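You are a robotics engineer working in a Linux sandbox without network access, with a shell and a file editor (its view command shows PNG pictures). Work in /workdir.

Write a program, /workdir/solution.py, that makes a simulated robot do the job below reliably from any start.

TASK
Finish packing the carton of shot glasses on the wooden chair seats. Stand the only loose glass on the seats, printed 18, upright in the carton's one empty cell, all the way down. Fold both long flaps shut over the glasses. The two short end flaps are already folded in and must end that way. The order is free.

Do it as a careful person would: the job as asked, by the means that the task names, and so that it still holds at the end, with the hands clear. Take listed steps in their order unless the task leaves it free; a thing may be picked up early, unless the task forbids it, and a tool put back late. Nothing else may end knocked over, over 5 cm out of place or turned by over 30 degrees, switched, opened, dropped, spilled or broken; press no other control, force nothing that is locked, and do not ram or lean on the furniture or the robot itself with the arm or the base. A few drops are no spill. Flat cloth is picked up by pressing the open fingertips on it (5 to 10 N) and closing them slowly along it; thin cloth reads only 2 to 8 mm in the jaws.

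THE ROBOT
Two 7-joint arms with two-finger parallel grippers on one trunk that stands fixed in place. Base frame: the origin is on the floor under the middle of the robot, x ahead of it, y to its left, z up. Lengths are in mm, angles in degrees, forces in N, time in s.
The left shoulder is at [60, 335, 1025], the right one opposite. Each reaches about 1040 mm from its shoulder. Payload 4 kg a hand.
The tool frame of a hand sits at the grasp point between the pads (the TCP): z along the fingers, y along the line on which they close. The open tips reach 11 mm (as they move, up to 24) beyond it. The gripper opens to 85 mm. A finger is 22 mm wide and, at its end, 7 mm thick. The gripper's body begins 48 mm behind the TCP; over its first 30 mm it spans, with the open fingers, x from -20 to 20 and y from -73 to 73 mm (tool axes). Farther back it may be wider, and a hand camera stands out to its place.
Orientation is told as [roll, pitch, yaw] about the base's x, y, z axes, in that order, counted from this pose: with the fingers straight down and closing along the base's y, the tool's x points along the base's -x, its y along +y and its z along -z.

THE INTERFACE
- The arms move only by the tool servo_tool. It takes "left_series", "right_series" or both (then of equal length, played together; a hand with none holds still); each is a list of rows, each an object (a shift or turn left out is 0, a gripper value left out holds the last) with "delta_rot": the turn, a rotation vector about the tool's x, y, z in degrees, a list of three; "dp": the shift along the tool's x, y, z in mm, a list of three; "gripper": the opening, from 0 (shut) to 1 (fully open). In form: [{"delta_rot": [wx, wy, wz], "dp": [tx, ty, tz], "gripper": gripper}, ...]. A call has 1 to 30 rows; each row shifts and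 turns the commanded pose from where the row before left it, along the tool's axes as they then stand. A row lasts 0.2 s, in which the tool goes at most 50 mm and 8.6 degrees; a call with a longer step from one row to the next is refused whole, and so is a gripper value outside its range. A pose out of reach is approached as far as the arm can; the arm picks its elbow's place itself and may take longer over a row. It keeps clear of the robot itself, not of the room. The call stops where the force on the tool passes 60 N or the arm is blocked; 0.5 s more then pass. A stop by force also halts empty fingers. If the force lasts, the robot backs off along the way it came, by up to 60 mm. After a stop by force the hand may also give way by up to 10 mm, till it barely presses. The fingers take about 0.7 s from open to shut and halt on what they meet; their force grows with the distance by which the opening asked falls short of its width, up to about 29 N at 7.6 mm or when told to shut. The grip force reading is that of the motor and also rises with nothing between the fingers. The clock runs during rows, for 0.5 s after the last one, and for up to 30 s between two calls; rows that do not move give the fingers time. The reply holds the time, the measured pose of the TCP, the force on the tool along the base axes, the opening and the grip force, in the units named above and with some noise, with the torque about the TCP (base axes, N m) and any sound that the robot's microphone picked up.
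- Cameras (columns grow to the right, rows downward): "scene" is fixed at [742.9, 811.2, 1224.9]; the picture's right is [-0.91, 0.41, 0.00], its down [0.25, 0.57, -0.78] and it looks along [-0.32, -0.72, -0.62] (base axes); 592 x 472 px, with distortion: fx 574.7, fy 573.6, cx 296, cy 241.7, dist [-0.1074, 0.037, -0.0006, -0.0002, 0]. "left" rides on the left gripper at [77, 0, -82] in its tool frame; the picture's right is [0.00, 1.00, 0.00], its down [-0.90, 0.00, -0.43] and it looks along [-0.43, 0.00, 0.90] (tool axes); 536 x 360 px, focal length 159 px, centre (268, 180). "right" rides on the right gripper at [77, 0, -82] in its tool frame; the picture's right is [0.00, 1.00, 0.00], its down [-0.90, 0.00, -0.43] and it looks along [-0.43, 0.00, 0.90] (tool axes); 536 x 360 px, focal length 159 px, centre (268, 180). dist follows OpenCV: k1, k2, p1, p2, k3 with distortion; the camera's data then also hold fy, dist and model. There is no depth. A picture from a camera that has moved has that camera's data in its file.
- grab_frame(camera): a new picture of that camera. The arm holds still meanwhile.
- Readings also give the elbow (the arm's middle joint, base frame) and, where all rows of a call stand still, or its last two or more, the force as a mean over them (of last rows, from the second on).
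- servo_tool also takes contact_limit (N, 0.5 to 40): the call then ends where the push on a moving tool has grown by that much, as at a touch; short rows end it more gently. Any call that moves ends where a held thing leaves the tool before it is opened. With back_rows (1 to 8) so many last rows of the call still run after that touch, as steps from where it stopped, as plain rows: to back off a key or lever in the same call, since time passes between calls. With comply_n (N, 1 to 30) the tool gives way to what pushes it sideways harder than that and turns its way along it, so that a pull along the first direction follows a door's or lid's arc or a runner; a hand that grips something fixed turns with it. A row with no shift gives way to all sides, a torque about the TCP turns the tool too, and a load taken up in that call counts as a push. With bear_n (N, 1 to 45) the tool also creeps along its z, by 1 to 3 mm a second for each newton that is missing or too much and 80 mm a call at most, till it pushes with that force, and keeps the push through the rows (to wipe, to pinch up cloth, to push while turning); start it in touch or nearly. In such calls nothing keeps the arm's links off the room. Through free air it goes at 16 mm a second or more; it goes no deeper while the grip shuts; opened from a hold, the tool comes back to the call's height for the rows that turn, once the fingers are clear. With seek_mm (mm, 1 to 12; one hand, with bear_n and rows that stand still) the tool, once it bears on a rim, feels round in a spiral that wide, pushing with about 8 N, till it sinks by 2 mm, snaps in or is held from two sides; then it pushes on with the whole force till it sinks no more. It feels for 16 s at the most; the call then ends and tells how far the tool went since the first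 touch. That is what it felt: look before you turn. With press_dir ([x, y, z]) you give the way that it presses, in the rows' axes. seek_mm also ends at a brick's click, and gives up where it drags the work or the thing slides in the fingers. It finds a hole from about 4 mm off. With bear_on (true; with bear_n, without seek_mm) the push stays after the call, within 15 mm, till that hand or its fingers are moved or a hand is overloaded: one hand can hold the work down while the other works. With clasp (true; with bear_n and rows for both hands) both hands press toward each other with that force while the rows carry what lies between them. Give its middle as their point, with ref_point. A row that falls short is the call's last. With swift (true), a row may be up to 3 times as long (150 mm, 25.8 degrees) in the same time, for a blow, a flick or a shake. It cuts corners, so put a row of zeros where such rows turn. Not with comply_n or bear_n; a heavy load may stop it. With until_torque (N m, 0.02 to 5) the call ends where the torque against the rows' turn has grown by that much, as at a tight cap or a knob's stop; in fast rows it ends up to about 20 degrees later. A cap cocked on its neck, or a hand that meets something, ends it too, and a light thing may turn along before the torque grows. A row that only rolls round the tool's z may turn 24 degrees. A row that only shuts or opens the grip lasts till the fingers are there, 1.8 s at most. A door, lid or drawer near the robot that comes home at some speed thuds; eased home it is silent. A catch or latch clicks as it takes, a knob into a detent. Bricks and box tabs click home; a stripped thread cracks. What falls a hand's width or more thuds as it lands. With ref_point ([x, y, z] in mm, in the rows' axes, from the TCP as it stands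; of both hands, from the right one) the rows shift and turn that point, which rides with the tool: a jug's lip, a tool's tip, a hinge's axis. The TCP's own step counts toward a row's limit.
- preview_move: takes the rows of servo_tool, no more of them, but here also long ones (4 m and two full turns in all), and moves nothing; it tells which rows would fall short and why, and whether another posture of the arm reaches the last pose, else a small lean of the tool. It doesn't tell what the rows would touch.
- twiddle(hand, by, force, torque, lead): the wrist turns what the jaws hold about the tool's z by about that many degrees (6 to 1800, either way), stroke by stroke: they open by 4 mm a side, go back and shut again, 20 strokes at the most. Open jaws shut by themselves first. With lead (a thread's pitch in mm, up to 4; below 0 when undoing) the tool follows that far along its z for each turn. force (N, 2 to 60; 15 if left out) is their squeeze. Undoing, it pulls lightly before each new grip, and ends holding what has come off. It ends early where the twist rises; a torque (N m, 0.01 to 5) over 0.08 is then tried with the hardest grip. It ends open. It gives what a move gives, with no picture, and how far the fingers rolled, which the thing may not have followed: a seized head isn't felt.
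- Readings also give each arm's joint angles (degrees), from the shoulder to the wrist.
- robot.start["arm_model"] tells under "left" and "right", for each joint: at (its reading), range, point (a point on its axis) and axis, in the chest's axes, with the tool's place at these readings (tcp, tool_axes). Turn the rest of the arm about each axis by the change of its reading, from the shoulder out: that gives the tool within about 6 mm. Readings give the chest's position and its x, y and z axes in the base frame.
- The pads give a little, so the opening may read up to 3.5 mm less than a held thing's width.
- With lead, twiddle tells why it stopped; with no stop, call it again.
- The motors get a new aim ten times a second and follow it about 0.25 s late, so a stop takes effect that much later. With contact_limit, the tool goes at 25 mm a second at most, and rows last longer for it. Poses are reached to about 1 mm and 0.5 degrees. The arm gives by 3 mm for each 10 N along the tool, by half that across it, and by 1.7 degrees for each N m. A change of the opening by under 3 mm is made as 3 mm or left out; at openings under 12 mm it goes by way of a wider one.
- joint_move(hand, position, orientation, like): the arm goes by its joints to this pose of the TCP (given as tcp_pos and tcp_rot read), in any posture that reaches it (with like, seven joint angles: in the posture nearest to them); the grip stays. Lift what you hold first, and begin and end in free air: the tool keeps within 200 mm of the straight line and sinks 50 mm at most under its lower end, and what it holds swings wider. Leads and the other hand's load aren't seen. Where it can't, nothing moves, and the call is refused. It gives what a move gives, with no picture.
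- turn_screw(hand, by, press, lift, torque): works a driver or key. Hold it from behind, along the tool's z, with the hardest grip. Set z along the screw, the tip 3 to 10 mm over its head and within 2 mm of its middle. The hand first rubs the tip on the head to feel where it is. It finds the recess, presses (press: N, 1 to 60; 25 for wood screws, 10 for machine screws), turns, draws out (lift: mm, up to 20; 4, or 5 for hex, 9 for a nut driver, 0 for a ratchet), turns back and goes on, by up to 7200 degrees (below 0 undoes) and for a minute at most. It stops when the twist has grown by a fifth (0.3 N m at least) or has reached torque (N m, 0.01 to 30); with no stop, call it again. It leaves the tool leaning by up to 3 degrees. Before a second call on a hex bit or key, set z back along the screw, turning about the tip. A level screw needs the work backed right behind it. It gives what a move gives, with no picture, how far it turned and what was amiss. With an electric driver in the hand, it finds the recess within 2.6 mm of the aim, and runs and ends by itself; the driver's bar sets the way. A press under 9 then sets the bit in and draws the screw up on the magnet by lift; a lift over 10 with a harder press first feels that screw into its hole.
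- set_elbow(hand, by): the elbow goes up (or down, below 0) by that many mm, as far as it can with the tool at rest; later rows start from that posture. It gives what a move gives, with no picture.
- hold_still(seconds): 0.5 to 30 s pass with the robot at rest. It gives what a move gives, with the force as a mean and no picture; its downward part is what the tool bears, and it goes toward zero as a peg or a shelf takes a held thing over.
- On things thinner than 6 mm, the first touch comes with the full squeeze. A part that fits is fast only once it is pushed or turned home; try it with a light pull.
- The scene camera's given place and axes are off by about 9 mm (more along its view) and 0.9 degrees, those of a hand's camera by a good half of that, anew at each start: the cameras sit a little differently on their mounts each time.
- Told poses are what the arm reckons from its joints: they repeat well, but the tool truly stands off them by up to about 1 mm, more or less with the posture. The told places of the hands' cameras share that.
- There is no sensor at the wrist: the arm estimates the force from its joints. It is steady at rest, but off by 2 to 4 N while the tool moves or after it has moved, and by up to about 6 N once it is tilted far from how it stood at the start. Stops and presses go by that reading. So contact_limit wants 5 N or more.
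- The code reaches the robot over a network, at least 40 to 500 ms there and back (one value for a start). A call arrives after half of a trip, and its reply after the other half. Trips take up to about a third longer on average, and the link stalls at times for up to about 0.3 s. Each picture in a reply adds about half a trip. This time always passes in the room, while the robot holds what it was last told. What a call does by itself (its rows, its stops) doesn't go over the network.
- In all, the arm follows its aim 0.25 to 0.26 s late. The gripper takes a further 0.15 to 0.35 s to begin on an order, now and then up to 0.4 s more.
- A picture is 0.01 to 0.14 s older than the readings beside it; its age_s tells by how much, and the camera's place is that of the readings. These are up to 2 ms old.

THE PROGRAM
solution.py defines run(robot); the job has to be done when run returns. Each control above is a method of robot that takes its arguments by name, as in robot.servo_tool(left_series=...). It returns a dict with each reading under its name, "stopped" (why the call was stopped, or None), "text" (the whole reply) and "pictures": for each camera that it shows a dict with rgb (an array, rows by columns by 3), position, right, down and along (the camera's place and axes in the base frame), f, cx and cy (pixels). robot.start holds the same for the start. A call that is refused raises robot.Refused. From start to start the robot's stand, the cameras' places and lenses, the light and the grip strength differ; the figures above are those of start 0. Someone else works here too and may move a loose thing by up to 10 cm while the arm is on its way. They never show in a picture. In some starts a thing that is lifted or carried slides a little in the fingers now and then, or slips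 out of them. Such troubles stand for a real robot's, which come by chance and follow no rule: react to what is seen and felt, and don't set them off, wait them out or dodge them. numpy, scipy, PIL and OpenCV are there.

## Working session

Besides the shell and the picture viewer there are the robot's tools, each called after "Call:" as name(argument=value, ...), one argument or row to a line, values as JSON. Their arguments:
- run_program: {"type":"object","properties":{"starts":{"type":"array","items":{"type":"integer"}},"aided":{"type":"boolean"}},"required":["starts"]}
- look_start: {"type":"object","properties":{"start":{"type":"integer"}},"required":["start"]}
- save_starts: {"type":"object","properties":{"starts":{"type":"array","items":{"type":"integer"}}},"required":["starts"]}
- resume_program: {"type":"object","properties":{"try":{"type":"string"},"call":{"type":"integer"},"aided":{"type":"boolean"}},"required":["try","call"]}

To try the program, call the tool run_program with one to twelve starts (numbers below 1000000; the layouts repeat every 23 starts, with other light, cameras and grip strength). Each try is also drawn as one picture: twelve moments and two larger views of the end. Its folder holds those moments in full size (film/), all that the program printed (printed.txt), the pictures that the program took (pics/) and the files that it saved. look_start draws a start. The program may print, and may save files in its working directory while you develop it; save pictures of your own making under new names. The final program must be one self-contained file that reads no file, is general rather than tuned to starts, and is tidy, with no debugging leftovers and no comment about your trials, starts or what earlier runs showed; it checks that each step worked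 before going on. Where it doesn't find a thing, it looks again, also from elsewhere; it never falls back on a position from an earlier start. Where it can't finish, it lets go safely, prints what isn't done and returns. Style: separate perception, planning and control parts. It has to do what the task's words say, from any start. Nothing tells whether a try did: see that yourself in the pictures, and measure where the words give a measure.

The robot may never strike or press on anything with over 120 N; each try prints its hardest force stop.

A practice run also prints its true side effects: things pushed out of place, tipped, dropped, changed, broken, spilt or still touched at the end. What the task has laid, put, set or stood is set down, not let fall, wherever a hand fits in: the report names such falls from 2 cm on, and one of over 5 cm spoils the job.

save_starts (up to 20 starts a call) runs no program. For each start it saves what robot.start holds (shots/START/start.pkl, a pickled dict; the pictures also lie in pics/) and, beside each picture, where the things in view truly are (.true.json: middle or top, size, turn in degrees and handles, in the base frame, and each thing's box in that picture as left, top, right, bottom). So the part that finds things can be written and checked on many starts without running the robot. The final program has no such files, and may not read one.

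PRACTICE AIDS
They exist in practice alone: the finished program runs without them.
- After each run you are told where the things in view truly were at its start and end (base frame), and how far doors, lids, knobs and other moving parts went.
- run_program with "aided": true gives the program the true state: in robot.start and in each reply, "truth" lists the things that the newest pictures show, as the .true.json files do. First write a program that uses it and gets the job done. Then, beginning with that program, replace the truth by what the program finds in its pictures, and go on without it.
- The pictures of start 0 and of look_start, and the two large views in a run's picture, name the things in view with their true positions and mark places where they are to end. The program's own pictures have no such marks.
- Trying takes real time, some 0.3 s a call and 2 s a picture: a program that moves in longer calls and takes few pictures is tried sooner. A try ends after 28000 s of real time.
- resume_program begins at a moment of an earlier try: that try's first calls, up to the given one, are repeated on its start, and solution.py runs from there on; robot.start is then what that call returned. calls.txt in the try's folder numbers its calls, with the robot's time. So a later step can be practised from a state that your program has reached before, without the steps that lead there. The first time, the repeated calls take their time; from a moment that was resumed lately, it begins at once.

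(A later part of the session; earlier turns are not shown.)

```bash
cd /workdir && cat dev/p0_head.py dev/p1_perc.py
```

```text
"""Stand the loose shot glass in the carton's empty cell, then fold both long flaps shut.

Lengths are in mm and angles in degrees, in the robot's base frame unless said otherwise.
The parts are: geometry, perception, planning, control, and the job that joins them.
"""
from dataclasses import dataclass, replace
from itertools import product

import cv2
import numpy as np
from scipy.optimize import least_squares
from scipy.spatial.transform import Rotation

# Sizes of the product. The carton's frame has its origin in the middle of its open top,
# x along the long flaps' hinges and z up.
GLASS_HEIGHT = 62.0
RIM_RADIUS = 24.7           # to the middle of the glass's wall
FOOT_RADIUS = 21.0
LYING_HEIGHT = 24.0         # of the middle of a glass that lies on its side
RIM_LINE_Z = -1.0           # the rim shows as a dark line this far from the glass's top
UPRIGHT, LYING, UPSIDE_DOWN = 0.0, 88.0, 180.0      # the tilts at which a glass rests
HALF_LENGTH, HALF_WIDTH, CARTON_HEIGHT = 112.0, 84.5, 69.0
CELL_PITCH = 55.0
DIVIDER_Z, PACKED_RIM_Z = -10.0, -4.0
END_FLAP_X = 71.0           # free edge of a folded end flap
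HINGE_Y, HINGE_Z = 83.5, 1.0
WIDE_FLAP, NARROW_FLAP = 100.0, 66.5
OPEN_CELLS = [(i * CELL_PITCH, j * CELL_PITCH) for i in (-0.5, 0.5) for j in (-1, 0, 1)]

UP = np.array([0.0, 0.0, 1.0])


class JobError(Exception):
    """A step failed."""


class Stopped(JobError):
    """The robot ended a move early, could not reach its end, or lost what it held."""


# ======================================================================================
# Geometry
# ======================================================================================

def tool_axes(roll=0.0, pitch=0.0, yaw=0.0):
    """The tool's axes (as columns) at an orientation given as the robot tells it."""
    turn = Rotation.from_euler("xyz", [roll, pitch, yaw], degrees=True).as_matrix()
    return turn @ np.diag([-1.0, 1.0, -1.0])


def yaw_axes(yaw):
    return Rotation.from_euler("z", yaw, degrees=True).as_matrix()


def at_height(point, z):
    return np.array([point[0], point[1], z])


def apart(a, b):
    """Level distance between two points."""
    return float(np.hypot(a[0] - b[0], a[1] - b[1]))


@dataclass(frozen=True)
class Carton:
    top: np.ndarray
    yaw: float

    def to_base(self, local):
        return self.top + np.asarray(local, float) @ yaw_axes(self.yaw).T

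    def to_local(self, point):
        return (np.asarray(point, float) - self.top) @ yaw_axes(self.yaw)

    @property
    def seat_z(self):
        return self.top[2] - CARTON_HEIGHT


@dataclass(frozen=True)
class Flap:
    side: int               # +1 on the carton's left, -1 on its right
    width: float
    angle: float            # 0 is shut, 90 upright

    def point(self, along, radius, angle=None):
        """A point of the flap in the carton's frame, `radius` away from the hinge."""
        a = np.radians(self.angle if angle is None else angle)
        return np.array([along, self.side * (HINGE_Y - radius * np.cos(a)),
                         HINGE_Z + radius * np.sin(a)])


@dataclass(frozen=True)
class Glass:
    """A glass at rest on the seat, in the carton's frame. Its axis, from foot to rim, leans
    by `tilt` toward `heading`."""
    x: float
    y: float
    tilt: float = UPRIGHT
    heading: float = 0.0

    @property
    def middle(self):
        height = LYING_HEIGHT if self.tilt == LYING else GLASS_HEIGHT / 2
        return np.array([self.x, self.y, height - CARTON_HEIGHT])

    @property
    def axis(self):
        return Rotation.from_euler("ZY", [self.heading, self.tilt], degrees=True).apply(UP)


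# ======================================================================================
# Perception
# ======================================================================================

class View:
    """A picture of a hand camera. `mount` corrects the camera's told place: a shift (mm)
    and a rotation vector (degrees), both along the camera's own axes."""

    def __init__(self, picture, mount=None):
        self.picture = picture
        self.rgb = picture["rgb"].astype(np.float32)
        self.shade = np.log(self.rgb @ np.float32([0.3, 0.55, 0.15]) + 12.0)
        self.mount = np.zeros(6) if mount is None else mount

    def camera(self, mount=None):
        """The camera's position and the matrix that takes rays to pixels."""
        mount = self.mount if mount is None else mount
        pic = self.picture
        axes = np.column_stack([pic["right"], pic["down"], pic["along"]])
        position = pic["position"] + axes @ mount[:3]
        axes = axes @ Rotation.from_rotvec(mount[3:], degrees=True).as_matrix()
        lens = np.array([[pic["f"], 0, pic["cx"] - 0.5], [0, pic["f"], pic["cy"] - 0.5], [0, 0, 1]])
        return position, lens @ axes.T

    def project(self, points, mount=None):
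        position, matrix = self.camera(mount)
        rays = (np.asarray(points, float) - position) @ matrix.T
        return rays[..., :2] / np.maximum(rays[..., 2:], 1.0)

    def mm_per_pixel(self, point):
        position, matrix = self.camera()
        return max(float(matrix[2] @ (point - position)), 1.0) / self.picture["f"]

    @staticmethod
    def sample(image, pixels):
        """Values of the image at the pixels; NaN outside of it."""
        grid = np.asarray(pixels, np.float32).reshape(-1, pixels.shape[-2], 2)
        values = cv2.remap(image, grid, None, cv2.INTER_CUBIC,
                           borderMode=cv2.BORDER_CONSTANT, borderValue=(np.nan,) * 3)
        return values.reshape(pixels.shape[:-1] + image.shape[2:])

    def from_above(self, image, centre, yaw, half, pitch):
        """The image laid on the level plane through `centre`, and a function that takes
        (row, column) of the result to the base frame. Rows run along the turned x."""
        axes = yaw_axes(yaw) * pitch
        count = int(half / pitch)
        corner = centre - count * (axes[:, 0] + axes[:, 1])
        position, matrix = self.camera()
        warp = matrix @ np.column_stack([axes[:, 1], axes[:, 0], corner - position])
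        plan = cv2.warpPerspective(image, warp, (2 * count + 1,) * 2,
                                   flags=cv2.INTER_LINEAR | cv2.WARP_INVERSE_MAP,
                                   borderMode=cv2.BORDER_CONSTANT, borderValue=(np.nan,) * 3)
        return plan, lambda row, col: corner + row * axes[:, 0] + col * axes[:, 1]


def measure_lines(view, strokes, sign, reach):
    """Seek thin lines, light (sign +1) or dark (-1), up to `reach` pixels beside short
    strokes, each given as a row of points. Gives, for each stroke, the pixel where its
    middle is seen, the normal there and the line's contrast."""
    pixels = view.project(strokes)
    middle = pixels[:, pixels.shape[1] // 2]
    tangent = pixels[:, -1] - pixels[:, 0]
    normal = tangent[:, ::-1] * [1, -1] / np.maximum(np.linalg.norm(tangent, axis=1), 1e-6)[:, None]
    step = 0.2
    side = int(round(max(1.9, 2.2 / view.mm_per_pixel(strokes.mean(axis=(0, 1)))) / step))
    offsets = np.arange(-int(reach / step) - side, int(reach / step) + side + 1) * step
    across = pixels[:, :, None] + offsets[:, None] * normal[:, None, None]
    profile = np.nan_to_num(sign * view.sample(view.shade, across).mean(axis=1), nan=9.0)
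    before, on, after = profile[:, :-2 * side], profile[:, side:-side], profile[:, 2 * side:]
    contrast = np.where(on < 9.0, on - np.maximum(before, after), -1.0)
    best = np.argmax(np.where(contrast > 0, 2 * on - before - after, contrast), axis=1)
    seen = middle + offsets[side:-side][best][:, None] * normal
    return seen, normal, contrast[np.arange(len(best)), best]


# ---- The carton ----------------------------------------------------------------------

def carton_pattern(pitch):
    """The open top as seen from above: light end flaps and divider over a dark inside."""
    x, y = np.meshgrid(np.arange(-int(108 / pitch), int(108 / pitch) + 1) * pitch,
                       np.arange(-int(66 / pitch), int(66 / pitch) + 1) * pitch, indexing="ij")
    to_wall = np.minimum(np.abs((x + CELL_PITCH / 2) % CELL_PITCH - CELL_PITCH / 2),
                         np.abs(np.abs(y) - CELL_PITCH / 2))
    inside = 0.8 * np.exp(-(to_wall / 2.5) ** 2)
    return np.where(np.abs(x) > END_FLAP_X, 1.0, inside).astype(np.float32)


def match_carton(view, centre, half, heights, yaws, pitch=2.5):
    """The best match of the carton's top within `half` of `centre`, and its score (to 1)."""
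    def fine(image):
        return cv2.GaussianBlur(image, (0, 0), 0.7) - cv2.GaussianBlur(image, (0, 0), 6.0 / pitch)

    pattern = carton_pattern(pitch)
    fine_pattern = fine(pattern)
    grain = np.random.default_rng(0)
    best, best_score = None, -1.0
    for z in heights:
        for yaw in yaws:
            plan, to_base = view.from_above(view.shade, at_height(centre, z), yaw,
                                            half + HALF_LENGTH, pitch)
            unseen = np.isnan(plan)
            plan[unseen] = view.shade.mean() + 0.2 * grain.standard_normal(unseen.sum())
            score = (cv2.matchTemplate(plan, pattern, cv2.TM_CCOEFF_NORMED)
                     + cv2.matchTemplate(fine(plan), fine_pattern, cv2.TM_CCOEFF_NORMED)) / 2
            row, col = np.unravel_index(np.argmax(score), score.shape)
            if score[row, col] > best_score:
                best_score = float(score[row, col])
                best = Carton(to_base(row + len(pattern) // 2, col + pattern.shape[1] // 2), yaw)
    return best, best_score


def search_carton(view):
    """Seek the carton all around under the camera."""
    camera = view.camera()[0]
    heights = camera[2] - np.geomspace(170, 520, 20)
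    rough, _ = match_carton(view, camera + [60, 0, 0], 400, heights, np.arange(-32, 33, 8), 4.0)
    return match_carton(view, rough.top, 40, rough.top[2] + np.arange(-24, 25, 6),
                        rough.yaw + np.arange(-6, 7, 2))


def divider_strokes():
    """Short pieces of the divider's top edges, in the carton's frame."""
    run = np.linspace(-5.0, 5.0, 7)
    strokes = []
    for x in (-CELL_PITCH, 0.0, CELL_PITCH):
        for y in (-66, -55, -44, -11, 0, 11, 44, 55, 66):
            strokes.append([(x, y + r, DIVIDER_Z) for r in run])
    for y in (-CELL_PITCH / 2, CELL_PITCH / 2):
        for x in (-44, -33, -22, -11, 11, 22, 33, 44):
            strokes.append([(x + r, y, DIVIDER_Z) for r in run])
    return np.array(strokes)


def fit_carton(views, guess, calibrate=False):
    """Fit the divider to its edges in the views. With `calibrate`, the camera's mount and
    the carton's height are fitted too, which takes views at several turns of the wrist.
    Gives the carton, the mount and the share of the edges that agree."""
    strokes = divider_strokes()
    middles = strokes[:, strokes.shape[1] // 2]
    spread = np.array([50, 50, 50, 10, 5, 5, 5, 0.6, 0.6, 0.6])
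    free = np.arange(10) if calibrate else np.array([0, 1, 3])
    first = np.r_[guess.top, guess.yaw, views[0].mount]

    def unpack(values):
        state = first.copy()
        state[free] = values
        return Carton(state[:3], float(state[3])), state[4:]

    def misses(values):
        carton, mount = unpack(values)
        return np.concatenate([
            ((view.project(carton.to_base(middles[good]), mount) - seen[good]) * normal[good]).sum(axis=1)
            for view, (seen, normal, good) in zip(views, found)])

    values = first[free]
    cartons = [match_carton(v, guess.top, 15, [guess.top[2]], [guess.yaw], 1.5)[0] for v in views]
    mount = views[0].mount
    for reach in (4.0, 2.5, 1.6):
        found = []
        for view, carton in zip(views, cartons):
            seen, normal, contrast = measure_lines(View(view.picture, mount),
                                                   carton.to_base(strokes), +1, reach)
            found.append((seen, normal, contrast > 0.06))
        values = least_squares(lambda v: np.r_[misses(v), (v - first[free]) / spread[free]],
                               values, loss="soft_l1", f_scale=0.5).x
        carton, mount = unpack(values)
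        cartons = [carton] * len(views)
    return carton, mount, np.sum(np.abs(misses(values)) < 1.0) / (len(strokes) * len(views))


# ---- Glasses -------------------------------------------------------------------------

def rim_strokes(count=36):
    angle = (np.arange(count)[:, None] + np.linspace(-0.5, 0.5, 5)) * 2 * np.pi / count
    return RIM_RADIUS * np.stack([np.cos(angle), np.sin(angle), 0 * angle], axis=-1)


def rim_map(view, centre, half, pitch):
    """For each place around `centre`, how fully a thin dark ring of the rim's size shows
    at that height (0 to 1), and the function that takes the map to the base frame."""
    margin = RIM_RADIUS + 8
    plan, to_base = view.from_above(view.shade, centre, 0.0, half + margin, pitch)
    side = max(2.2, 2.0 * view.mm_per_pixel(centre))
    size = plan.shape[::-1]

    def shifted(angle, radius):
        move = np.float32([[1, 0, radius * np.sin(angle) / pitch], [0, 1, radius * np.cos(angle) / pitch]])
        return cv2.warpAffine(plan, move, size, flags=cv2.INTER_LINEAR | cv2.WARP_INVERSE_MAP,
                              borderMode=cv2.BORDER_CONSTANT, borderValue=np.nan)

    angles = np.linspace(0, 2 * np.pi, 36, endpoint=False)
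    score = np.zeros_like(plan)
    for angle in angles:
        beside = np.minimum(shifted(angle, RIM_RADIUS - side), shifted(angle, RIM_RADIUS + side))
        score += np.clip(np.nan_to_num(beside - shifted(angle, RIM_RADIUS)) / 0.04, 0, 1)
    return score / len(angles), to_base


def fit_rim(views, guess, spread):
    """Fit the middle of a level rim, `spread` telling how far it may lie from the guess
    along each axis. Gives it and the share of the rim that agrees."""
    strokes = rim_strokes()
    middles = strokes[:, strokes.shape[1] // 2]

    def misses(centre):
        return np.concatenate([
            ((view.project(centre + middles[good]) - seen[good]) * normal[good]).sum(axis=1)
            for view, (seen, normal, good) in zip(views, found)])

    centre = guess
    for reach in (3.0, 2.0, 1.4):
        found = []
        for view in views:
            seen, normal, contrast = measure_lines(view, centre + strokes, -1, reach)
            found.append((seen, normal, contrast > 0.03))
        centre = least_squares(lambda c: np.r_[misses(c), 0.3 * (c - guess) / spread],
                               centre, loss="cauchy", f_scale=0.5).x
    return centre, np.sum(np.abs(misses(centre)) < 0.7) / (len(strokes) * len(views))
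```

```bash
cd /workdir && cat dev/p2_perc.py dev/p2b_perc.py dev/p3_plan.py
```

```text
def on_wood(view, rim):
    """The share of what shows in and around a rim that looks like the varnished seat."""
    ring = rim_strokes()[:, 2]
    colour = view.sample(view.rgb, view.project(rim + np.array([0.6 * ring, 1.3 * ring])))
    red, _, blue = np.moveaxis(np.nan_to_num(colour), -1, 0)
    return float(np.mean(((red > 1.7 * blue) & (red > 70)) | (red > 200)))


def find_loose_glass(view, carton, around, half):
    """The middle of the rim of a glass standing on the seat, or None."""
    centre = at_height(around, carton.seat_z + GLASS_HEIGHT + RIM_LINE_Z)
    pitch = float(np.clip(0.7 * view.mm_per_pixel(centre), 0.8, 1.3))
    score, to_base = rim_map(view, centre, half, pitch)
    for _ in range(25):
        row, col = np.unravel_index(np.argmax(score), score.shape)
        if score[row, col] < 0.58:
            break
        cv2.circle(score, (int(col), int(row)), int(20 / pitch), 0.0, -1)
        guess = to_base(row, col)
        x, y, _ = np.abs(carton.to_local(guess))
        if (x < HALF_LENGTH + 15 and y < HALF_WIDTH + 15) or on_wood(view, guess) < 0.45:
            continue
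        rim, share = fit_rim([view], guess, np.array([10.0, 10.0, 0.1]))
        if share > 0.5:
            return rim
    return None


def find_held_rim(view, expected, axes):
    """The middle of the held glass's rim, which may have slid along the pads, or None."""
    strokes = rim_strokes()
    best, best_score = None, 0.0
    for slide_z in np.arange(-27.0, 10.0, 1.0):
        for slide_x in np.arange(-7.0, 7.5, 1.0):
            centre = expected + axes @ [slide_x, 0.0, slide_z]
            contrast = measure_lines(view, centre + strokes, -1, 0.5)[2]
            score = np.clip(contrast / 0.08, 0, 1).mean() - 0.012 * abs(slide_x)
            if score > best_score:
                best, best_score = centre, score
    if best_score < 0.4:
        return None
    rim, share = fit_rim([view], best, np.full(3, 1.5))
    return rim if share > 0.4 else None


def chroma(view, points):
    """How red and how yellow the points show, whatever their brightness."""
    colour = view.sample(cv2.GaussianBlur(view.rgb, (0, 0), 1.0), view.project(points))
    red, green, blue = np.moveaxis(colour, -1, 0)
    return np.stack([red - green, green - blue], axis=-1) / (red + green + blue + 20)[..., None]


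def level_patch(x, y, half_x, half_y, z):
    xs, ys = np.meshgrid(np.linspace(-half_x, half_x, 13), np.linspace(-half_y, half_y, 13))
    return np.stack([x + xs, y + ys, np.full_like(xs, z)], axis=-1)


def find_empty_cell(views, carton):
    """The cell that shows bare card (a glass turns that grey and orange), or None."""
    patches = carton.to_base([level_patch(x, y, 19, 19, DIVIDER_Z) for x, y in OPEN_CELLS])
    tint = np.nanmean([chroma(view, patches) for view in views], axis=(0, 2, 3))
    bare = tint[:, 1] - tint[:, 0]
    second, first = np.argsort(bare)[-2:]
    return OPEN_CELLS[first] if bare[first] - bare[second] > 0.012 else None


# ---- Flaps ---------------------------------------------------------------------------

def flap_outline(flap, inset):
    """Points along a flap's three free edges, `inset` within them."""
    half = HALF_LENGTH - 1 - inset
    long_edge = [flap.point(x, flap.width - inset) for x in np.linspace(-100, 100, 20)]
    ends = [flap.point(end, r) for end in (-half, half)
            for r in np.linspace(0.3, 0.92, 10) * flap.width]
    return np.array(long_edge + ends)


def flap_scores(view, carton, flaps):
    """For each flap, how well the view bears it out (0 to 1): the colour changes across its
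    outline, and its face is smooth card."""
    on = view.project(carton.to_base([flap_outline(flap, 0.0) for flap in flaps]))
    inward = view.project(carton.to_base([flap_outline(flap, 2.5) for flap in flaps])) - on
    inward *= 1.5 / np.maximum(np.linalg.norm(inward, axis=-1, keepdims=True), 1e-6)
    log_rgb = np.log(view.rgb + 20)
    step = np.abs(view.sample(log_rgb, on + inward) - view.sample(log_rgb, on - inward)).max(axis=-1)
    outline = np.nan_to_num(np.clip(step / 0.4, 0, 1), nan=0.5).mean(axis=1)

    end_flaps = carton.to_base([level_patch(x, 0, 12, 50, 0) for x in (-92, 92)])
    card = np.nanmedian(chroma(view, end_flaps).reshape(-1, 2), axis=0)
    face = carton.to_base([[flap.point(x, r * flap.width) for x in np.linspace(-95, 95, 12)
                            for r in (0.3, 0.5, 0.7, 0.9)] for flap in flaps])
    soft = cv2.GaussianBlur(view.shade, (0, 0), 1.0)
    rough = cv2.blur(np.abs(soft - cv2.GaussianBlur(soft, (0, 0), 2.0)), (3, 3))
    roughness = view.sample(rough, view.project(face))
    is_card = (np.linalg.norm(chroma(view, face) - card, axis=-1) < 0.05) & (roughness < 0.03)
    return outline * np.where(np.isnan(roughness), 0.7, is_card).mean(axis=1)


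def fit_flap(views, carton, side, width):
    """The flap at the angle that fits the views best, and its score."""
    flaps = [Flap(side, width, float(angle)) for angle in np.arange(0, 171, 1.5)]
    scores = np.mean([flap_scores(view, carton, flaps) for view in views], axis=0)
    return flaps[int(np.argmax(scores))], float(scores.max())


def find_flaps(views, carton):
    """Both long flaps, by side; the wide one may be on either."""
    options = [{side: fit_flap(views, carton, side, WIDE_FLAP if side == wide else NARROW_FLAP)
                for side in (-1, 1)} for wide in (-1, 1)]
    best = max(options, key=lambda fits: sum(score for _, score in fits.values()))
    return {side: flap for side, (flap, _) in best.items()}


# ---- A fallen glass ------------------------------------------------------------------

def paleness(view):
    """Low on the varnished seat, and higher where that shows through glass."""
    return np.log((view.rgb[..., 2] + 15) / (view.rgb[..., 0] + 15))


def pale_spots(views, carton, count=4):
    """Glass-sized spots on the seat right of the carton that are pale in all views but one,
    as no gleam is. They are given in the carton's frame."""
    centre = carton.to_base([10, -260, LYING_HEIGHT - CARTON_HEIGHT])
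    plans, to_bases = zip(*(view.from_above(paleness(view), centre, carton.yaw, 200, 2.0) for view in views))
    pale = cv2.GaussianBlur(np.sort(np.nan_to_num(plans), axis=0)[1], (0, 0), 5.0)
    around = [np.roll(pale, (round(22 * np.cos(a)), round(22 * np.sin(a))), axis=(0, 1))
              for a in np.linspace(0, 2 * np.pi, 12, endpoint=False)]
    score = np.where(pale < -0.25, pale - np.percentile(around, 80, axis=0), -1.0)
    score, spots = score[22:-22, 22:-22].copy(), []
    for _ in range(count):
        row, col = np.unravel_index(np.argmax(score), score.shape)
        spots.append(carton.to_local(to_bases[0](row + 22, col + 22))[:2])
        cv2.circle(score, (int(col), int(row)), 15, -1.0, -1)
    return spots


def glass_outline(glass, camera):
    """Curves of the glass as a camera sees them, in the carton's frame: its silhouette (the
    two sides, then the two ends), and the near part of its foot's edge."""
    axis, sight = glass.axis, glass.middle - camera
    side = np.cross(axis, sight)
    side /= np.linalg.norm(side)
    turn = np.linspace(0.15, np.pi - 0.15, 8)[:, None]
    near, far = (np.cos(turn) * side + way * np.sin(turn) * np.cross(side, axis) for way in (-1, 1))
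    foot, rim = (2 - GLASS_HEIGHT / 2) * axis, (GLASS_HEIGHT / 2 + RIM_LINE_Z) * axis
    foot_end, rim_end = (near, far) if axis @ sight < 0 else (far, near)
    sides = [np.linspace(foot + FOOT_RADIUS * way, rim + RIM_RADIUS * way, 8) for way in (side, -side)]
    ends = [foot + FOOT_RADIUS * foot_end, rim + RIM_RADIUS * rim_end]
    return glass.middle + [*sides, *ends], glass.middle + foot + FOOT_RADIUS * near[2:6]


def glass_scores(view, carton, glasses, shifts, blur):
    """For each glass at each shift, how well the view bears it out (to 1): it is paler within
    its silhouette, its sides are dark lines, and its thick foot is a dark band."""
    def evidence(values, full, least):
        return np.clip(np.nan_to_num(values) / full, least, 1).reshape(len(shifts), -1).mean(axis=1)

    def shifted(points):
        return view.project(carton.to_base(points + shifts[:, None, None]))

    pale, shade = (cv2.GaussianBlur(image, (0, 0), blur / 2) for image in (paleness(view), view.shade))
    scores = []
    for glass in glasses:
        silhouette, foot_edge = glass_outline(glass, carton.to_local(view.camera()[0]))
        pixels = view.project(carton.to_base(silhouette))
        out = np.gradient(pixels, axis=1)[..., ::-1] * [1, -1]
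        out *= np.sign(((pixels - pixels.mean(axis=(0, 1))) * out).sum(axis=-1, keepdims=True))
        out *= 2 * blur / np.maximum(np.linalg.norm(out, axis=-1, keepdims=True), 1e-6)
        on = shifted(silhouette)
        paler = view.sample(pale, on - out) - view.sample(pale, on + out)
        line = np.minimum(view.sample(shade, on - out), view.sample(shade, on + out)) - view.sample(shade, on)
        beyond, band, body = (
            view.sample(shade, shifted(foot_edge + np.multiply.outer(along, glass.axis)[:, None])).min(axis=1)
            for along in ((-10, -7, -4), (2, 4.5, 7), (13, 16, 19)))
        scores.append(0.2 * evidence(paler[:, :2], 0.12, -1) + 0.4 * evidence(paler[:, 2:], 0.12, -1)
                      + 0.15 * evidence(line[:, :2] * blur, 0.04, 0)
                      + 0.15 * evidence(np.minimum(beyond, body) - band, 0.25, -0.5)
                      + 0.1 * evidence(body - band, 0.25, -1))
    return np.array(scores)


def fit_glass(views, carton, glass):
    """Shift the glass, and turn it by up to 90 degrees, till it fits. Gives it and its score."""
    for reach, turn, count, blur in ((18.0, 90, 13, 2.0), (5.0, 10, 5, 1.3), (1.6, 4, 5, 1.0)):
        turns = np.linspace(-turn, turn, count) if glass.tilt == LYING else [0.0]
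        glasses = [replace(glass, heading=glass.heading + by) for by in turns]
        shifts = np.array([(x, y, 0) for x, y in product(np.linspace(-reach, reach, 11), repeat=2)])
        scores = np.mean([glass_scores(view, carton, glasses, shifts, blur) for view in views], axis=0)
        which, where = np.unravel_index(np.argmax(scores), scores.shape)
        glass = replace(glasses[which], x=glass.x + shifts[where, 0], y=glass.y + shifts[where, 1])
    return glass, scores[which, where]


def find_fallen_glass(views, carton):
    """The glass on the seat, whichever way it rests, or None."""
    fits = [fit_glass(views, carton, Glass(x, y, tilt, heading)) for x, y in pale_spots(views, carton)
            for tilt, heading in ((LYING, 0.0), (LYING, 180.0), (UPSIDE_DOWN, 0.0), (UPRIGHT, 0.0))]
    glass, score = max(fits, key=lambda fit: fit[1])
    return glass if score > 0.32 else None


# ======================================================================================
# Planning
# ======================================================================================

FULL_OPENING = 85.0
HOLD, LET_GO, OVER_RIM = 25.0, 56.0, 44.0       # openings asked for at the glass
GRIP_DEPTH = 10.0           # the fingertips lie this far under the rim
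HAND_HALF_WIDTH = 73.0
WRIST_LENGTH = 310.0        # from the TCP back to where the forearm begins
LANE_X = -45.0
WRIST_END_Y = -335.0        # with the wrist farther right than this, the forearm nears the lamp
HOVER = 35.0                # over the grasp, the open fingers pass above a standing glass
DIAGONAL = -45.0            # only across a cell's corners do the fingers clear the other glasses
MAX_SETTLE = 18.0           # the most that the glass may sink in its cell once it is let go


def tip_reach(opening):
    """How far the fingertips stand beyond the TCP; they advance as they close."""
    return float(np.interp(opening, [0, 28, 51, 64, 85], [24.0, 23.6, 20.8, 18.0, 11.0]))


HOLD_REACH = tip_reach(2 * RIM_RADIUS)
RIM_UNDER_TCP = HOLD_REACH - GRIP_DEPTH


def pose_at(carton, local, yaw=0.0, roll=0.0, pitch=0.0):
    """A pose of the TCP given in the carton's frame."""
    return carton.to_base(local), tool_axes(roll, pitch, carton.yaw + yaw)


def rest_pose(carton, side):
    """High up on the hand's own side, clear of the carton and of the other hand's work."""
    return pose_at(carton, [-80, side * 240, 300])


def survey_poses(carton):
    """Views of the open carton. The turns and leans show how the camera sits on the hand;
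    the first three look straight into the cells."""
    return [pose_at(carton, [40, 0, 160]),
            pose_at(carton, [10, -25, 135], DIAGONAL),
            pose_at(carton, [-10, -65, 145], -100),
            pose_at(carton, [-10, -10, 145], DIAGONAL, pitch=20),
            pose_at(carton, [-20, -10, 155], DIAGONAL, roll=22),
            pose_at(carton, [20, -50, 170], DIAGONAL, pitch=-18)]


def glass_lookouts(carton):
    """Views that between them cover the seats within the right hand's reach."""
    return [pose_at(carton, [-30, -205, 150], DIAGONAL),
            pose_at(carton, [-90, -290, 150]),
            pose_at(carton, [30, -170, 150]),
            pose_at(carton, [-20, -40, 220])]


def carton_lookouts():
    """Views over the space in front of the robot, for when the carton doesn't show."""
    return [(np.array([x, y, 760.0]), tool_axes()) for x, y in ((480, -100), (480, 50), (400, -200))]


def flap_reach(flap):
    """How far the flap stands out from the carton's middle line, and how high."""
    _, y, z = flap.point(0, flap.width)
    return max(abs(y), HALF_WIDTH) if flap.angle > 90 else HALF_WIDTH, z


def lane_y(flaps):
    return -(flap_reach(flaps[-1])[0] + HAND_HALF_WIDTH + 20)


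def lane(carton, flaps):
    """The spot on the seat, beside the right flap, where the hand goes up and down. Farther
    out it stays low, under whatever leans over the seat."""
    return carton.to_base([LANE_X, lane_y(flaps), -CARTON_HEIGHT])


def clear_spot(flaps):
    """A glass standing beside the lane, where the hand can turn and lean freely."""
    return Glass(LANE_X, lane_y(flaps) - 70)


def is_handy(flaps, glass):
    """Whether the glass can be taken by its rim from above, clear of the flap."""
    return glass.tilt == UPRIGHT and glass.y < lane_y(flaps) + 12


def grasp_pose(carton, glass, height=0.0):
    """The pose that takes a standing glass by its rim, or is that high above it. Near the
    lamp the hand leans away, so that the forearm stays off it."""
    back, left = max(0.0, glass.x - LANE_X), max(0.0, WRIST_END_Y - glass.y)
    axes = tool_axes(yaw=carton.yaw)
    if np.hypot(back, left) > 10:
        lean = np.degrees(np.arcsin(min(np.hypot(back, left) / WRIST_LENGTH, 0.45)))
        axes = tool_axes(pitch=-lean, yaw=carton.yaw - np.degrees(np.arctan2(left, back)))
    top = carton.to_base(glass.middle + GLASS_HEIGHT / 2 * UP)
    return top - RIM_UNDER_TCP * axes[:, 2] + height * UP, axes


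def carry_height(carton, flaps):
    """The TCP's height at which a held glass clears the flaps."""
    highest = max(flap_reach(flap)[1] for flap in flaps.values())
    return carton.top[2] + highest + 20 + GLASS_HEIGHT + RIM_UNDER_TCP


def fold_path(carton, flap):
    """Poses that take the shut fingertips down behind a flap and round its hinge till it is
    nearly shut. The last is just over the shut flap."""
    radius = flap.width - 18
    reach = tip_reach(0)

    def behind(angle):
        return flap.point(0, radius, angle) + [0, flap.side * 8 * np.sin(np.radians(angle)), reach + 2]

    out, high = flap_reach(flap)
    if flap.angle > 70:
        start = np.array([0, flap.side * (out + 35), max(high - 18, 8) + reach])
        angles = np.linspace(90, 6, 8)
    else:
        angles = np.linspace(flap.angle + 25, 6, 6)
        start = behind(angles[0])
    over = at_height(start, flap.width + reach + 20)
    return [pose_at(carton, point) for point in [over, start, *map(behind, angles)]]
```

```bash
cd /workdir && cat dev/p3b_plan.py dev/p4_ctrl.py
```

```text
# ---- Putting a fallen glass right ----------------------------------------------------

TRUNK_X = 202.0                             # the wrist comes no nearer to the robot
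RAISED = np.array([0.0, -16.0, 55.0])       # from a grip to clear above it
HAND_BOXES = [((-11, 11), (-50, 50), (-48, 17)),                    # fingers, in the tool's frame
              ((-20, 20), (-73, 73), (-78, -48)),                   # knuckles
              ((-68, 98), (-38, 38), (-130, -74)),                  # body and camera
              ((-47, 90), (-47, 47), (-180, -130)),
              ((-50, 50), (-50, 50), (-WRIST_LENGTH, -180))]
HAND_POINTS = np.array([point for box in HAND_BOXES
                        for point in product(*(np.linspace(*span, 5) for span in box))])


@dataclass(frozen=True)
class Grip:
    """The hand at a glass's middle, in the carton's frame. It leans by `pitch` about the line
    on which it closes, rolls about the level line across that, and yaws."""
    middle: np.ndarray
    yaw: float = 0.0
    roll: float = 0.0
    pitch: float = 0.0

    def pose(self, carton, raised=0.0):
        turn = Rotation.from_euler("ZXY", [carton.yaw + self.yaw, self.roll, self.pitch], degrees=True)
        axes = turn.as_matrix() @ tool_axes()
        return carton.to_base(self.middle + raised * RAISED) - 12 * axes[:, 2], axes


def hand_room(carton, flaps, grip):
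    """The least room that the hand has, at the grip and above it. The seat, whose height is
    well known, and the flap, which gives way, count as farther off than they are. The wrist
    keeps away from the trunk, the lamp and the backrest."""
    poses = [grip.pose(carton, raised) for raised in (0.0, 1.0)]
    x, y, z = carton.to_local(np.vstack([tcp + HAND_POINTS @ axes.T for tcp, axes in poses])).T
    out, high = flap_reach(flaps[-1])
    to_carton = np.max([np.abs(x) - HALF_LENGTH, -y - np.interp(z, [0, high], [HALF_WIDTH, out - 15]),
                        z - high], axis=0)
    wrist = poses[1][0] - WRIST_LENGTH * poses[1][1][:, 2]
    wrist_x, wrist_y, _ = carton.to_local(wrist)
    return min(to_carton.min(), z.min() + CARTON_HEIGHT + 8, wrist[0] - TRUNK_X,
               wrist_y + 380, wrist_y + 325 - 0.75 * wrist_x, 110 - wrist_x)


def strain(carton, flaps, grip):
    """Grows with the hand's lean, and steeply as its room runs out."""
    if abs(grip.pitch) > 62 or (room := hand_room(carton, flaps, grip)) < 0:
        return np.inf
    return grip.pitch ** 2 + 3 * grip.roll ** 2 + 100 * max(0.0, 14 - room) ** 2


def crosswise(glass):
    """The yaws at which the fingers close across the glass, each with the glass's tilt as
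    seen along it."""
    headings = [glass.heading] if glass.tilt == LYING else range(0, 180, 45)
    return [(heading + turn, sign * glass.tilt)
            for heading in headings for turn, sign in ((0, 1), (180, -1))]


def regrasp_plans(carton, flaps, glass):
    """Pairs of grips, the easiest first, that take the glass and put it on the clear spot:
    upright, or else lying, at best with its rim toward the robot, to be stood up next.
    A glass that lies along the carton's wall has to be taken by its ends."""
    spot = clear_spot(flaps)
    goals = [(spot, 0)] + [(replace(spot, tilt=LYING, heading=heading), detour)
                           for heading, detour in ((180, 12000), (135, 12000), (0, 30000), (-45, 30000))]
    options = []
    for (yaw, tilt), pitch in product(crosswise(glass), range(-60, 61, 6)):
        takes = [Grip(glass.middle, yaw, roll, pitch)
                 for roll in ((0, -10, 10, -20, 20) if glass.tilt == LYING else (0,))]
        take = min(takes, key=lambda grip: strain(carton, flaps, grip))
        for goal, detour in goals:
            for goal_yaw, goal_tilt in crosswise(goal):
                put = Grip(goal.middle, goal_yaw, 0.0, (pitch + goal_tilt - tilt + 180) % 360 - 180)
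                options.append((take, put, detour))
        if glass.tilt == LYING:
            goal, detour = goals[1]
            options.append((Grip(glass.middle, yaw + 90, 0.0, pitch),
                            Grip(goal.middle, yaw + 90 + goal.heading - glass.heading), detour + 8000))
    costs = [detour + strain(carton, flaps, take) + strain(carton, flaps, put)
             for take, put, detour in options]
    return [options[i][:2] for i in np.argsort(costs) if costs[i] < np.inf]


def close_lookouts(carton, flaps):
    """Low views of the seat from all sides, from the lane and from the clear spot."""
    near, far = lane_y(flaps), clear_spot(flaps).y
    z = GLASS_HEIGHT + RIM_UNDER_TCP + HOVER - CARTON_HEIGHT
    return [pose_at(carton, [LANE_X, y, z], yaw)
            for y, yaw in ((far, 40), (far, -50), (far, -110), (near, -180), (far, -200), (near, 0))]


class Arm:
    """The chain of an arm's joints. Far turns and leans of the hand are planned with it,
    since the arm left to itself would swing its elbow out into the room."""

    def __init__(self, start, name):
        self.model = {key: np.array(value) for key, value in start["arm_model"][name].items()}
        self.chest = np.array(start["chest position"]), np.array(start["chest axes"]).T
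        self.limits = tuple((self.model["range"] + [10, -10]).T)

    def pose(self, angles):
        model = self.model
        turns = Rotation.from_rotvec((angles - model["at"])[:, None] * model["axis"], degrees=True)
        position, axes = model["tcp"], model["tool_axes"].T
        for turn, point in zip(turns.as_matrix()[::-1], model["point"][::-1]):
            position, axes = point + turn @ (position - point), turn @ axes
        return self.chest[0] + self.chest[1] @ position, self.chest[1] @ axes

    def posture(self, pose):
        """Joint angles that reach the pose with the elbow up and the wrist least wound, or None."""
        def misses(angles):
            position, axes = self.pose(angles)
            return np.r_[position - pose[0], 300 * (axes - pose[1]).ravel(),
                         angles * [0, 0, 0.1, 0, 0.01, 0, 0.01]]

        fits = [least_squares(misses, [10, 80, 0, 95, forearm, 0, hand], bounds=self.limits, max_nfev=40)
                for forearm, hand in product((-90, 90), repeat=2)]
        best = min(fits, key=lambda fit: fit.cost)
        return best.x if np.abs(best.fun).max() < 2.0 else None

    def placed(self, angles, position):
        """The posture, changed at the shoulder and the elbow so that the TCP is there."""
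        def misses(changed):
            return np.r_[self.pose(changed)[0] - position, (changed - angles) * [0, 0, 1, 0, 1, 1, 1]]

        return least_squares(misses, angles).x

    def swing(self, start, end, spot):
        """Postures that lead from one to another. The wrist turns only over the spot, and
        bent just enough that the axes of its two turning joints differ."""
        over_spot = self.placed(start * [1, 1, 0, 1, 1, 0, 1], spot)[:4]
        turns = np.linspace(start[4::2], end[4::2], 2 + int(np.abs(end - start)[4::2].max() / 60))
        turning = [np.r_[over_spot, forearm, np.copysign(8.0, end[5]), hand] for forearm, hand in turns]
        for first, last in zip([start, *turning], [*turning, end]):
            steps = 2 + int(abs(last[5] - first[5]) / 18)
            positions = np.linspace(self.pose(first)[0], self.pose(last)[0], steps)
            yield from map(self.placed, np.linspace(first, last, steps)[1:], positions[1:])


# ======================================================================================
# Control
# ======================================================================================

ROW_TIME = 0.2
MAX_ROWS = 30
TOUCH_FORCE = 7.0


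class Hand:
    """Moves one hand through poses of the base frame. The robot takes steps from the pose
    that it was last told, so that pose is kept track of here."""

    def __init__(self, robot, name):
        self.robot, self.name, self.arm = robot, name, Arm(robot.start, name)
        self.reading = robot.start
        self.aim = self.position, self.axes

    @property
    def position(self):
        return np.array(self.reading[self.name + "_tcp_pos"], float)

    @property
    def axes(self):
        return tool_axes(*self.reading[self.name + "_tcp_rot"])

    @property
    def opening(self):
        return self.reading[self.name + "_opening"]

    @property
    def tip_z(self):
        return self.position[2] - tip_reach(self.opening)

    @property
    def lean(self):
        return np.degrees(np.arccos(min(1.0, -self.axes[2, 2])))

    def picture(self):
        return self.robot.grab_frame(camera=self.name)["pictures"][self.name]

    def miss(self, pose):
        """By how many mm and degrees the hand is off the pose."""
        turn = Rotation.from_matrix(pose[1].T @ self.axes).magnitude()
        return np.linalg.norm(self.position - pose[0]), np.degrees(turn)

    def _rows(self, poses, speed):
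        """Rows through the poses, each with the pose that it leads to."""
        position, axes = self.aim
        for goal, goal_axes in poses:
            turn = Rotation.from_matrix(axes.T @ goal_axes).as_rotvec(degrees=True)
            count = int(max(1, np.ceil(np.linalg.norm(goal - position) / (speed * ROW_TIME)),
                            np.ceil(np.linalg.norm(turn) / 7.5)))
            shift = (goal - position) / count
            step = Rotation.from_rotvec(turn / count, degrees=True).as_matrix()
            for _ in range(count):
                row = {"dp": (axes.T @ shift).tolist(), "delta_rot": (turn / count).tolist()}
                position, axes = position + shift, axes @ step
                yield row, (position, axes)

    def _send(self, rows, goal, **options):
        """Play the rows. True if they ran to their end and the hand is at the goal."""
        self.reading = self.robot.servo_tool(**{self.name + "_series": rows}, **options)
        distance, turn = self.miss(goal)
        arrived = not self.reading["stopped"] and distance < 2.5 and turn < 1.0
        trust = 0.3 if arrived else 1.0
        off = Rotation.from_matrix(goal[1].T @ self.axes).as_rotvec()
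        self.aim = (goal[0] + trust * (self.position - goal[0]),
                    goal[1] @ Rotation.from_rotvec(trust * off).as_matrix())
        return arrived

    def follow(self, poses, speed, opening=None, **options):
        """Go through the poses. True unless the robot stopped the move."""
        steps = list(self._rows(poses, speed))
        if opening is not None:
            steps[0][0]["gripper"] = opening / FULL_OPENING
        for first in range(0, len(steps), MAX_ROWS):
            rows, goals = zip(*steps[first:first + MAX_ROWS])
            self._send(list(rows), goals[-1], **options)
            if self.reading["stopped"]:
                return False
        return True

    def move(self, *poses, speed=180.0, opening=None, within=3.0):
        """Go through the poses in free air, and end `within` so many mm of the last."""
        for _ in range(3):
            if not self.follow(poses, speed, opening):
                raise Stopped(self.reading["stopped"])
            distance, turn = self.miss(poses[-1])
            if distance < within and turn < within / 2:
                return
            poses = poses[-1:]
        raise Stopped(f"the {self.name} hand stays {distance:.0f} mm short of its pose")

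    def move_to_height(self, z, speed=120.0, opening=None):
        self.move((at_height(self.aim[0], z), self.aim[1]), speed=speed, opening=opening)

    def feel_down(self, pose, expected_z, speed=20.0):
        """Go gently down to the pose and stop at a touch. A stop above `expected_z` counts
        only if it comes twice at one height, since the force reading is noisy."""
        stopped_at = np.inf
        for _ in range(6):
            if self.follow([pose], speed, contact_limit=TOUCH_FORCE):
                return
            if self.position[2] < expected_z or stopped_at - self.position[2] < 1.5:
                return
            stopped_at = self.position[2]
            self.follow([(self.aim[0] + 3 * UP, self.aim[1])], speed)

    def set_opening(self, opening):
        self._send([{"gripper": opening / FULL_OPENING}], self.aim)

    def swing_to(self, pose, spot):
        """Go to the pose by the joints, turning over the spot. False if there is no way."""
        start, end = np.array(self.reading[self.name + "_joint angles"]), self.arm.posture(pose)
        if end is None:
            return False
        for angles in self.arm.swing(start, end, spot):
            position, axes = self.arm.pose(angles)
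            orientation = Rotation.from_matrix(axes @ tool_axes()).as_euler("xyz", degrees=True)
            try:
                self.reading = self.robot.joint_move(hand=self.name, position=position.tolist(),
                                                     orientation=orientation.tolist(), like=angles.tolist())
            except self.robot.Refused:
                return False
            self.aim = self.position, self.axes
            if self.reading["stopped"]:
                raise Stopped(self.reading["stopped"])
        return True
```

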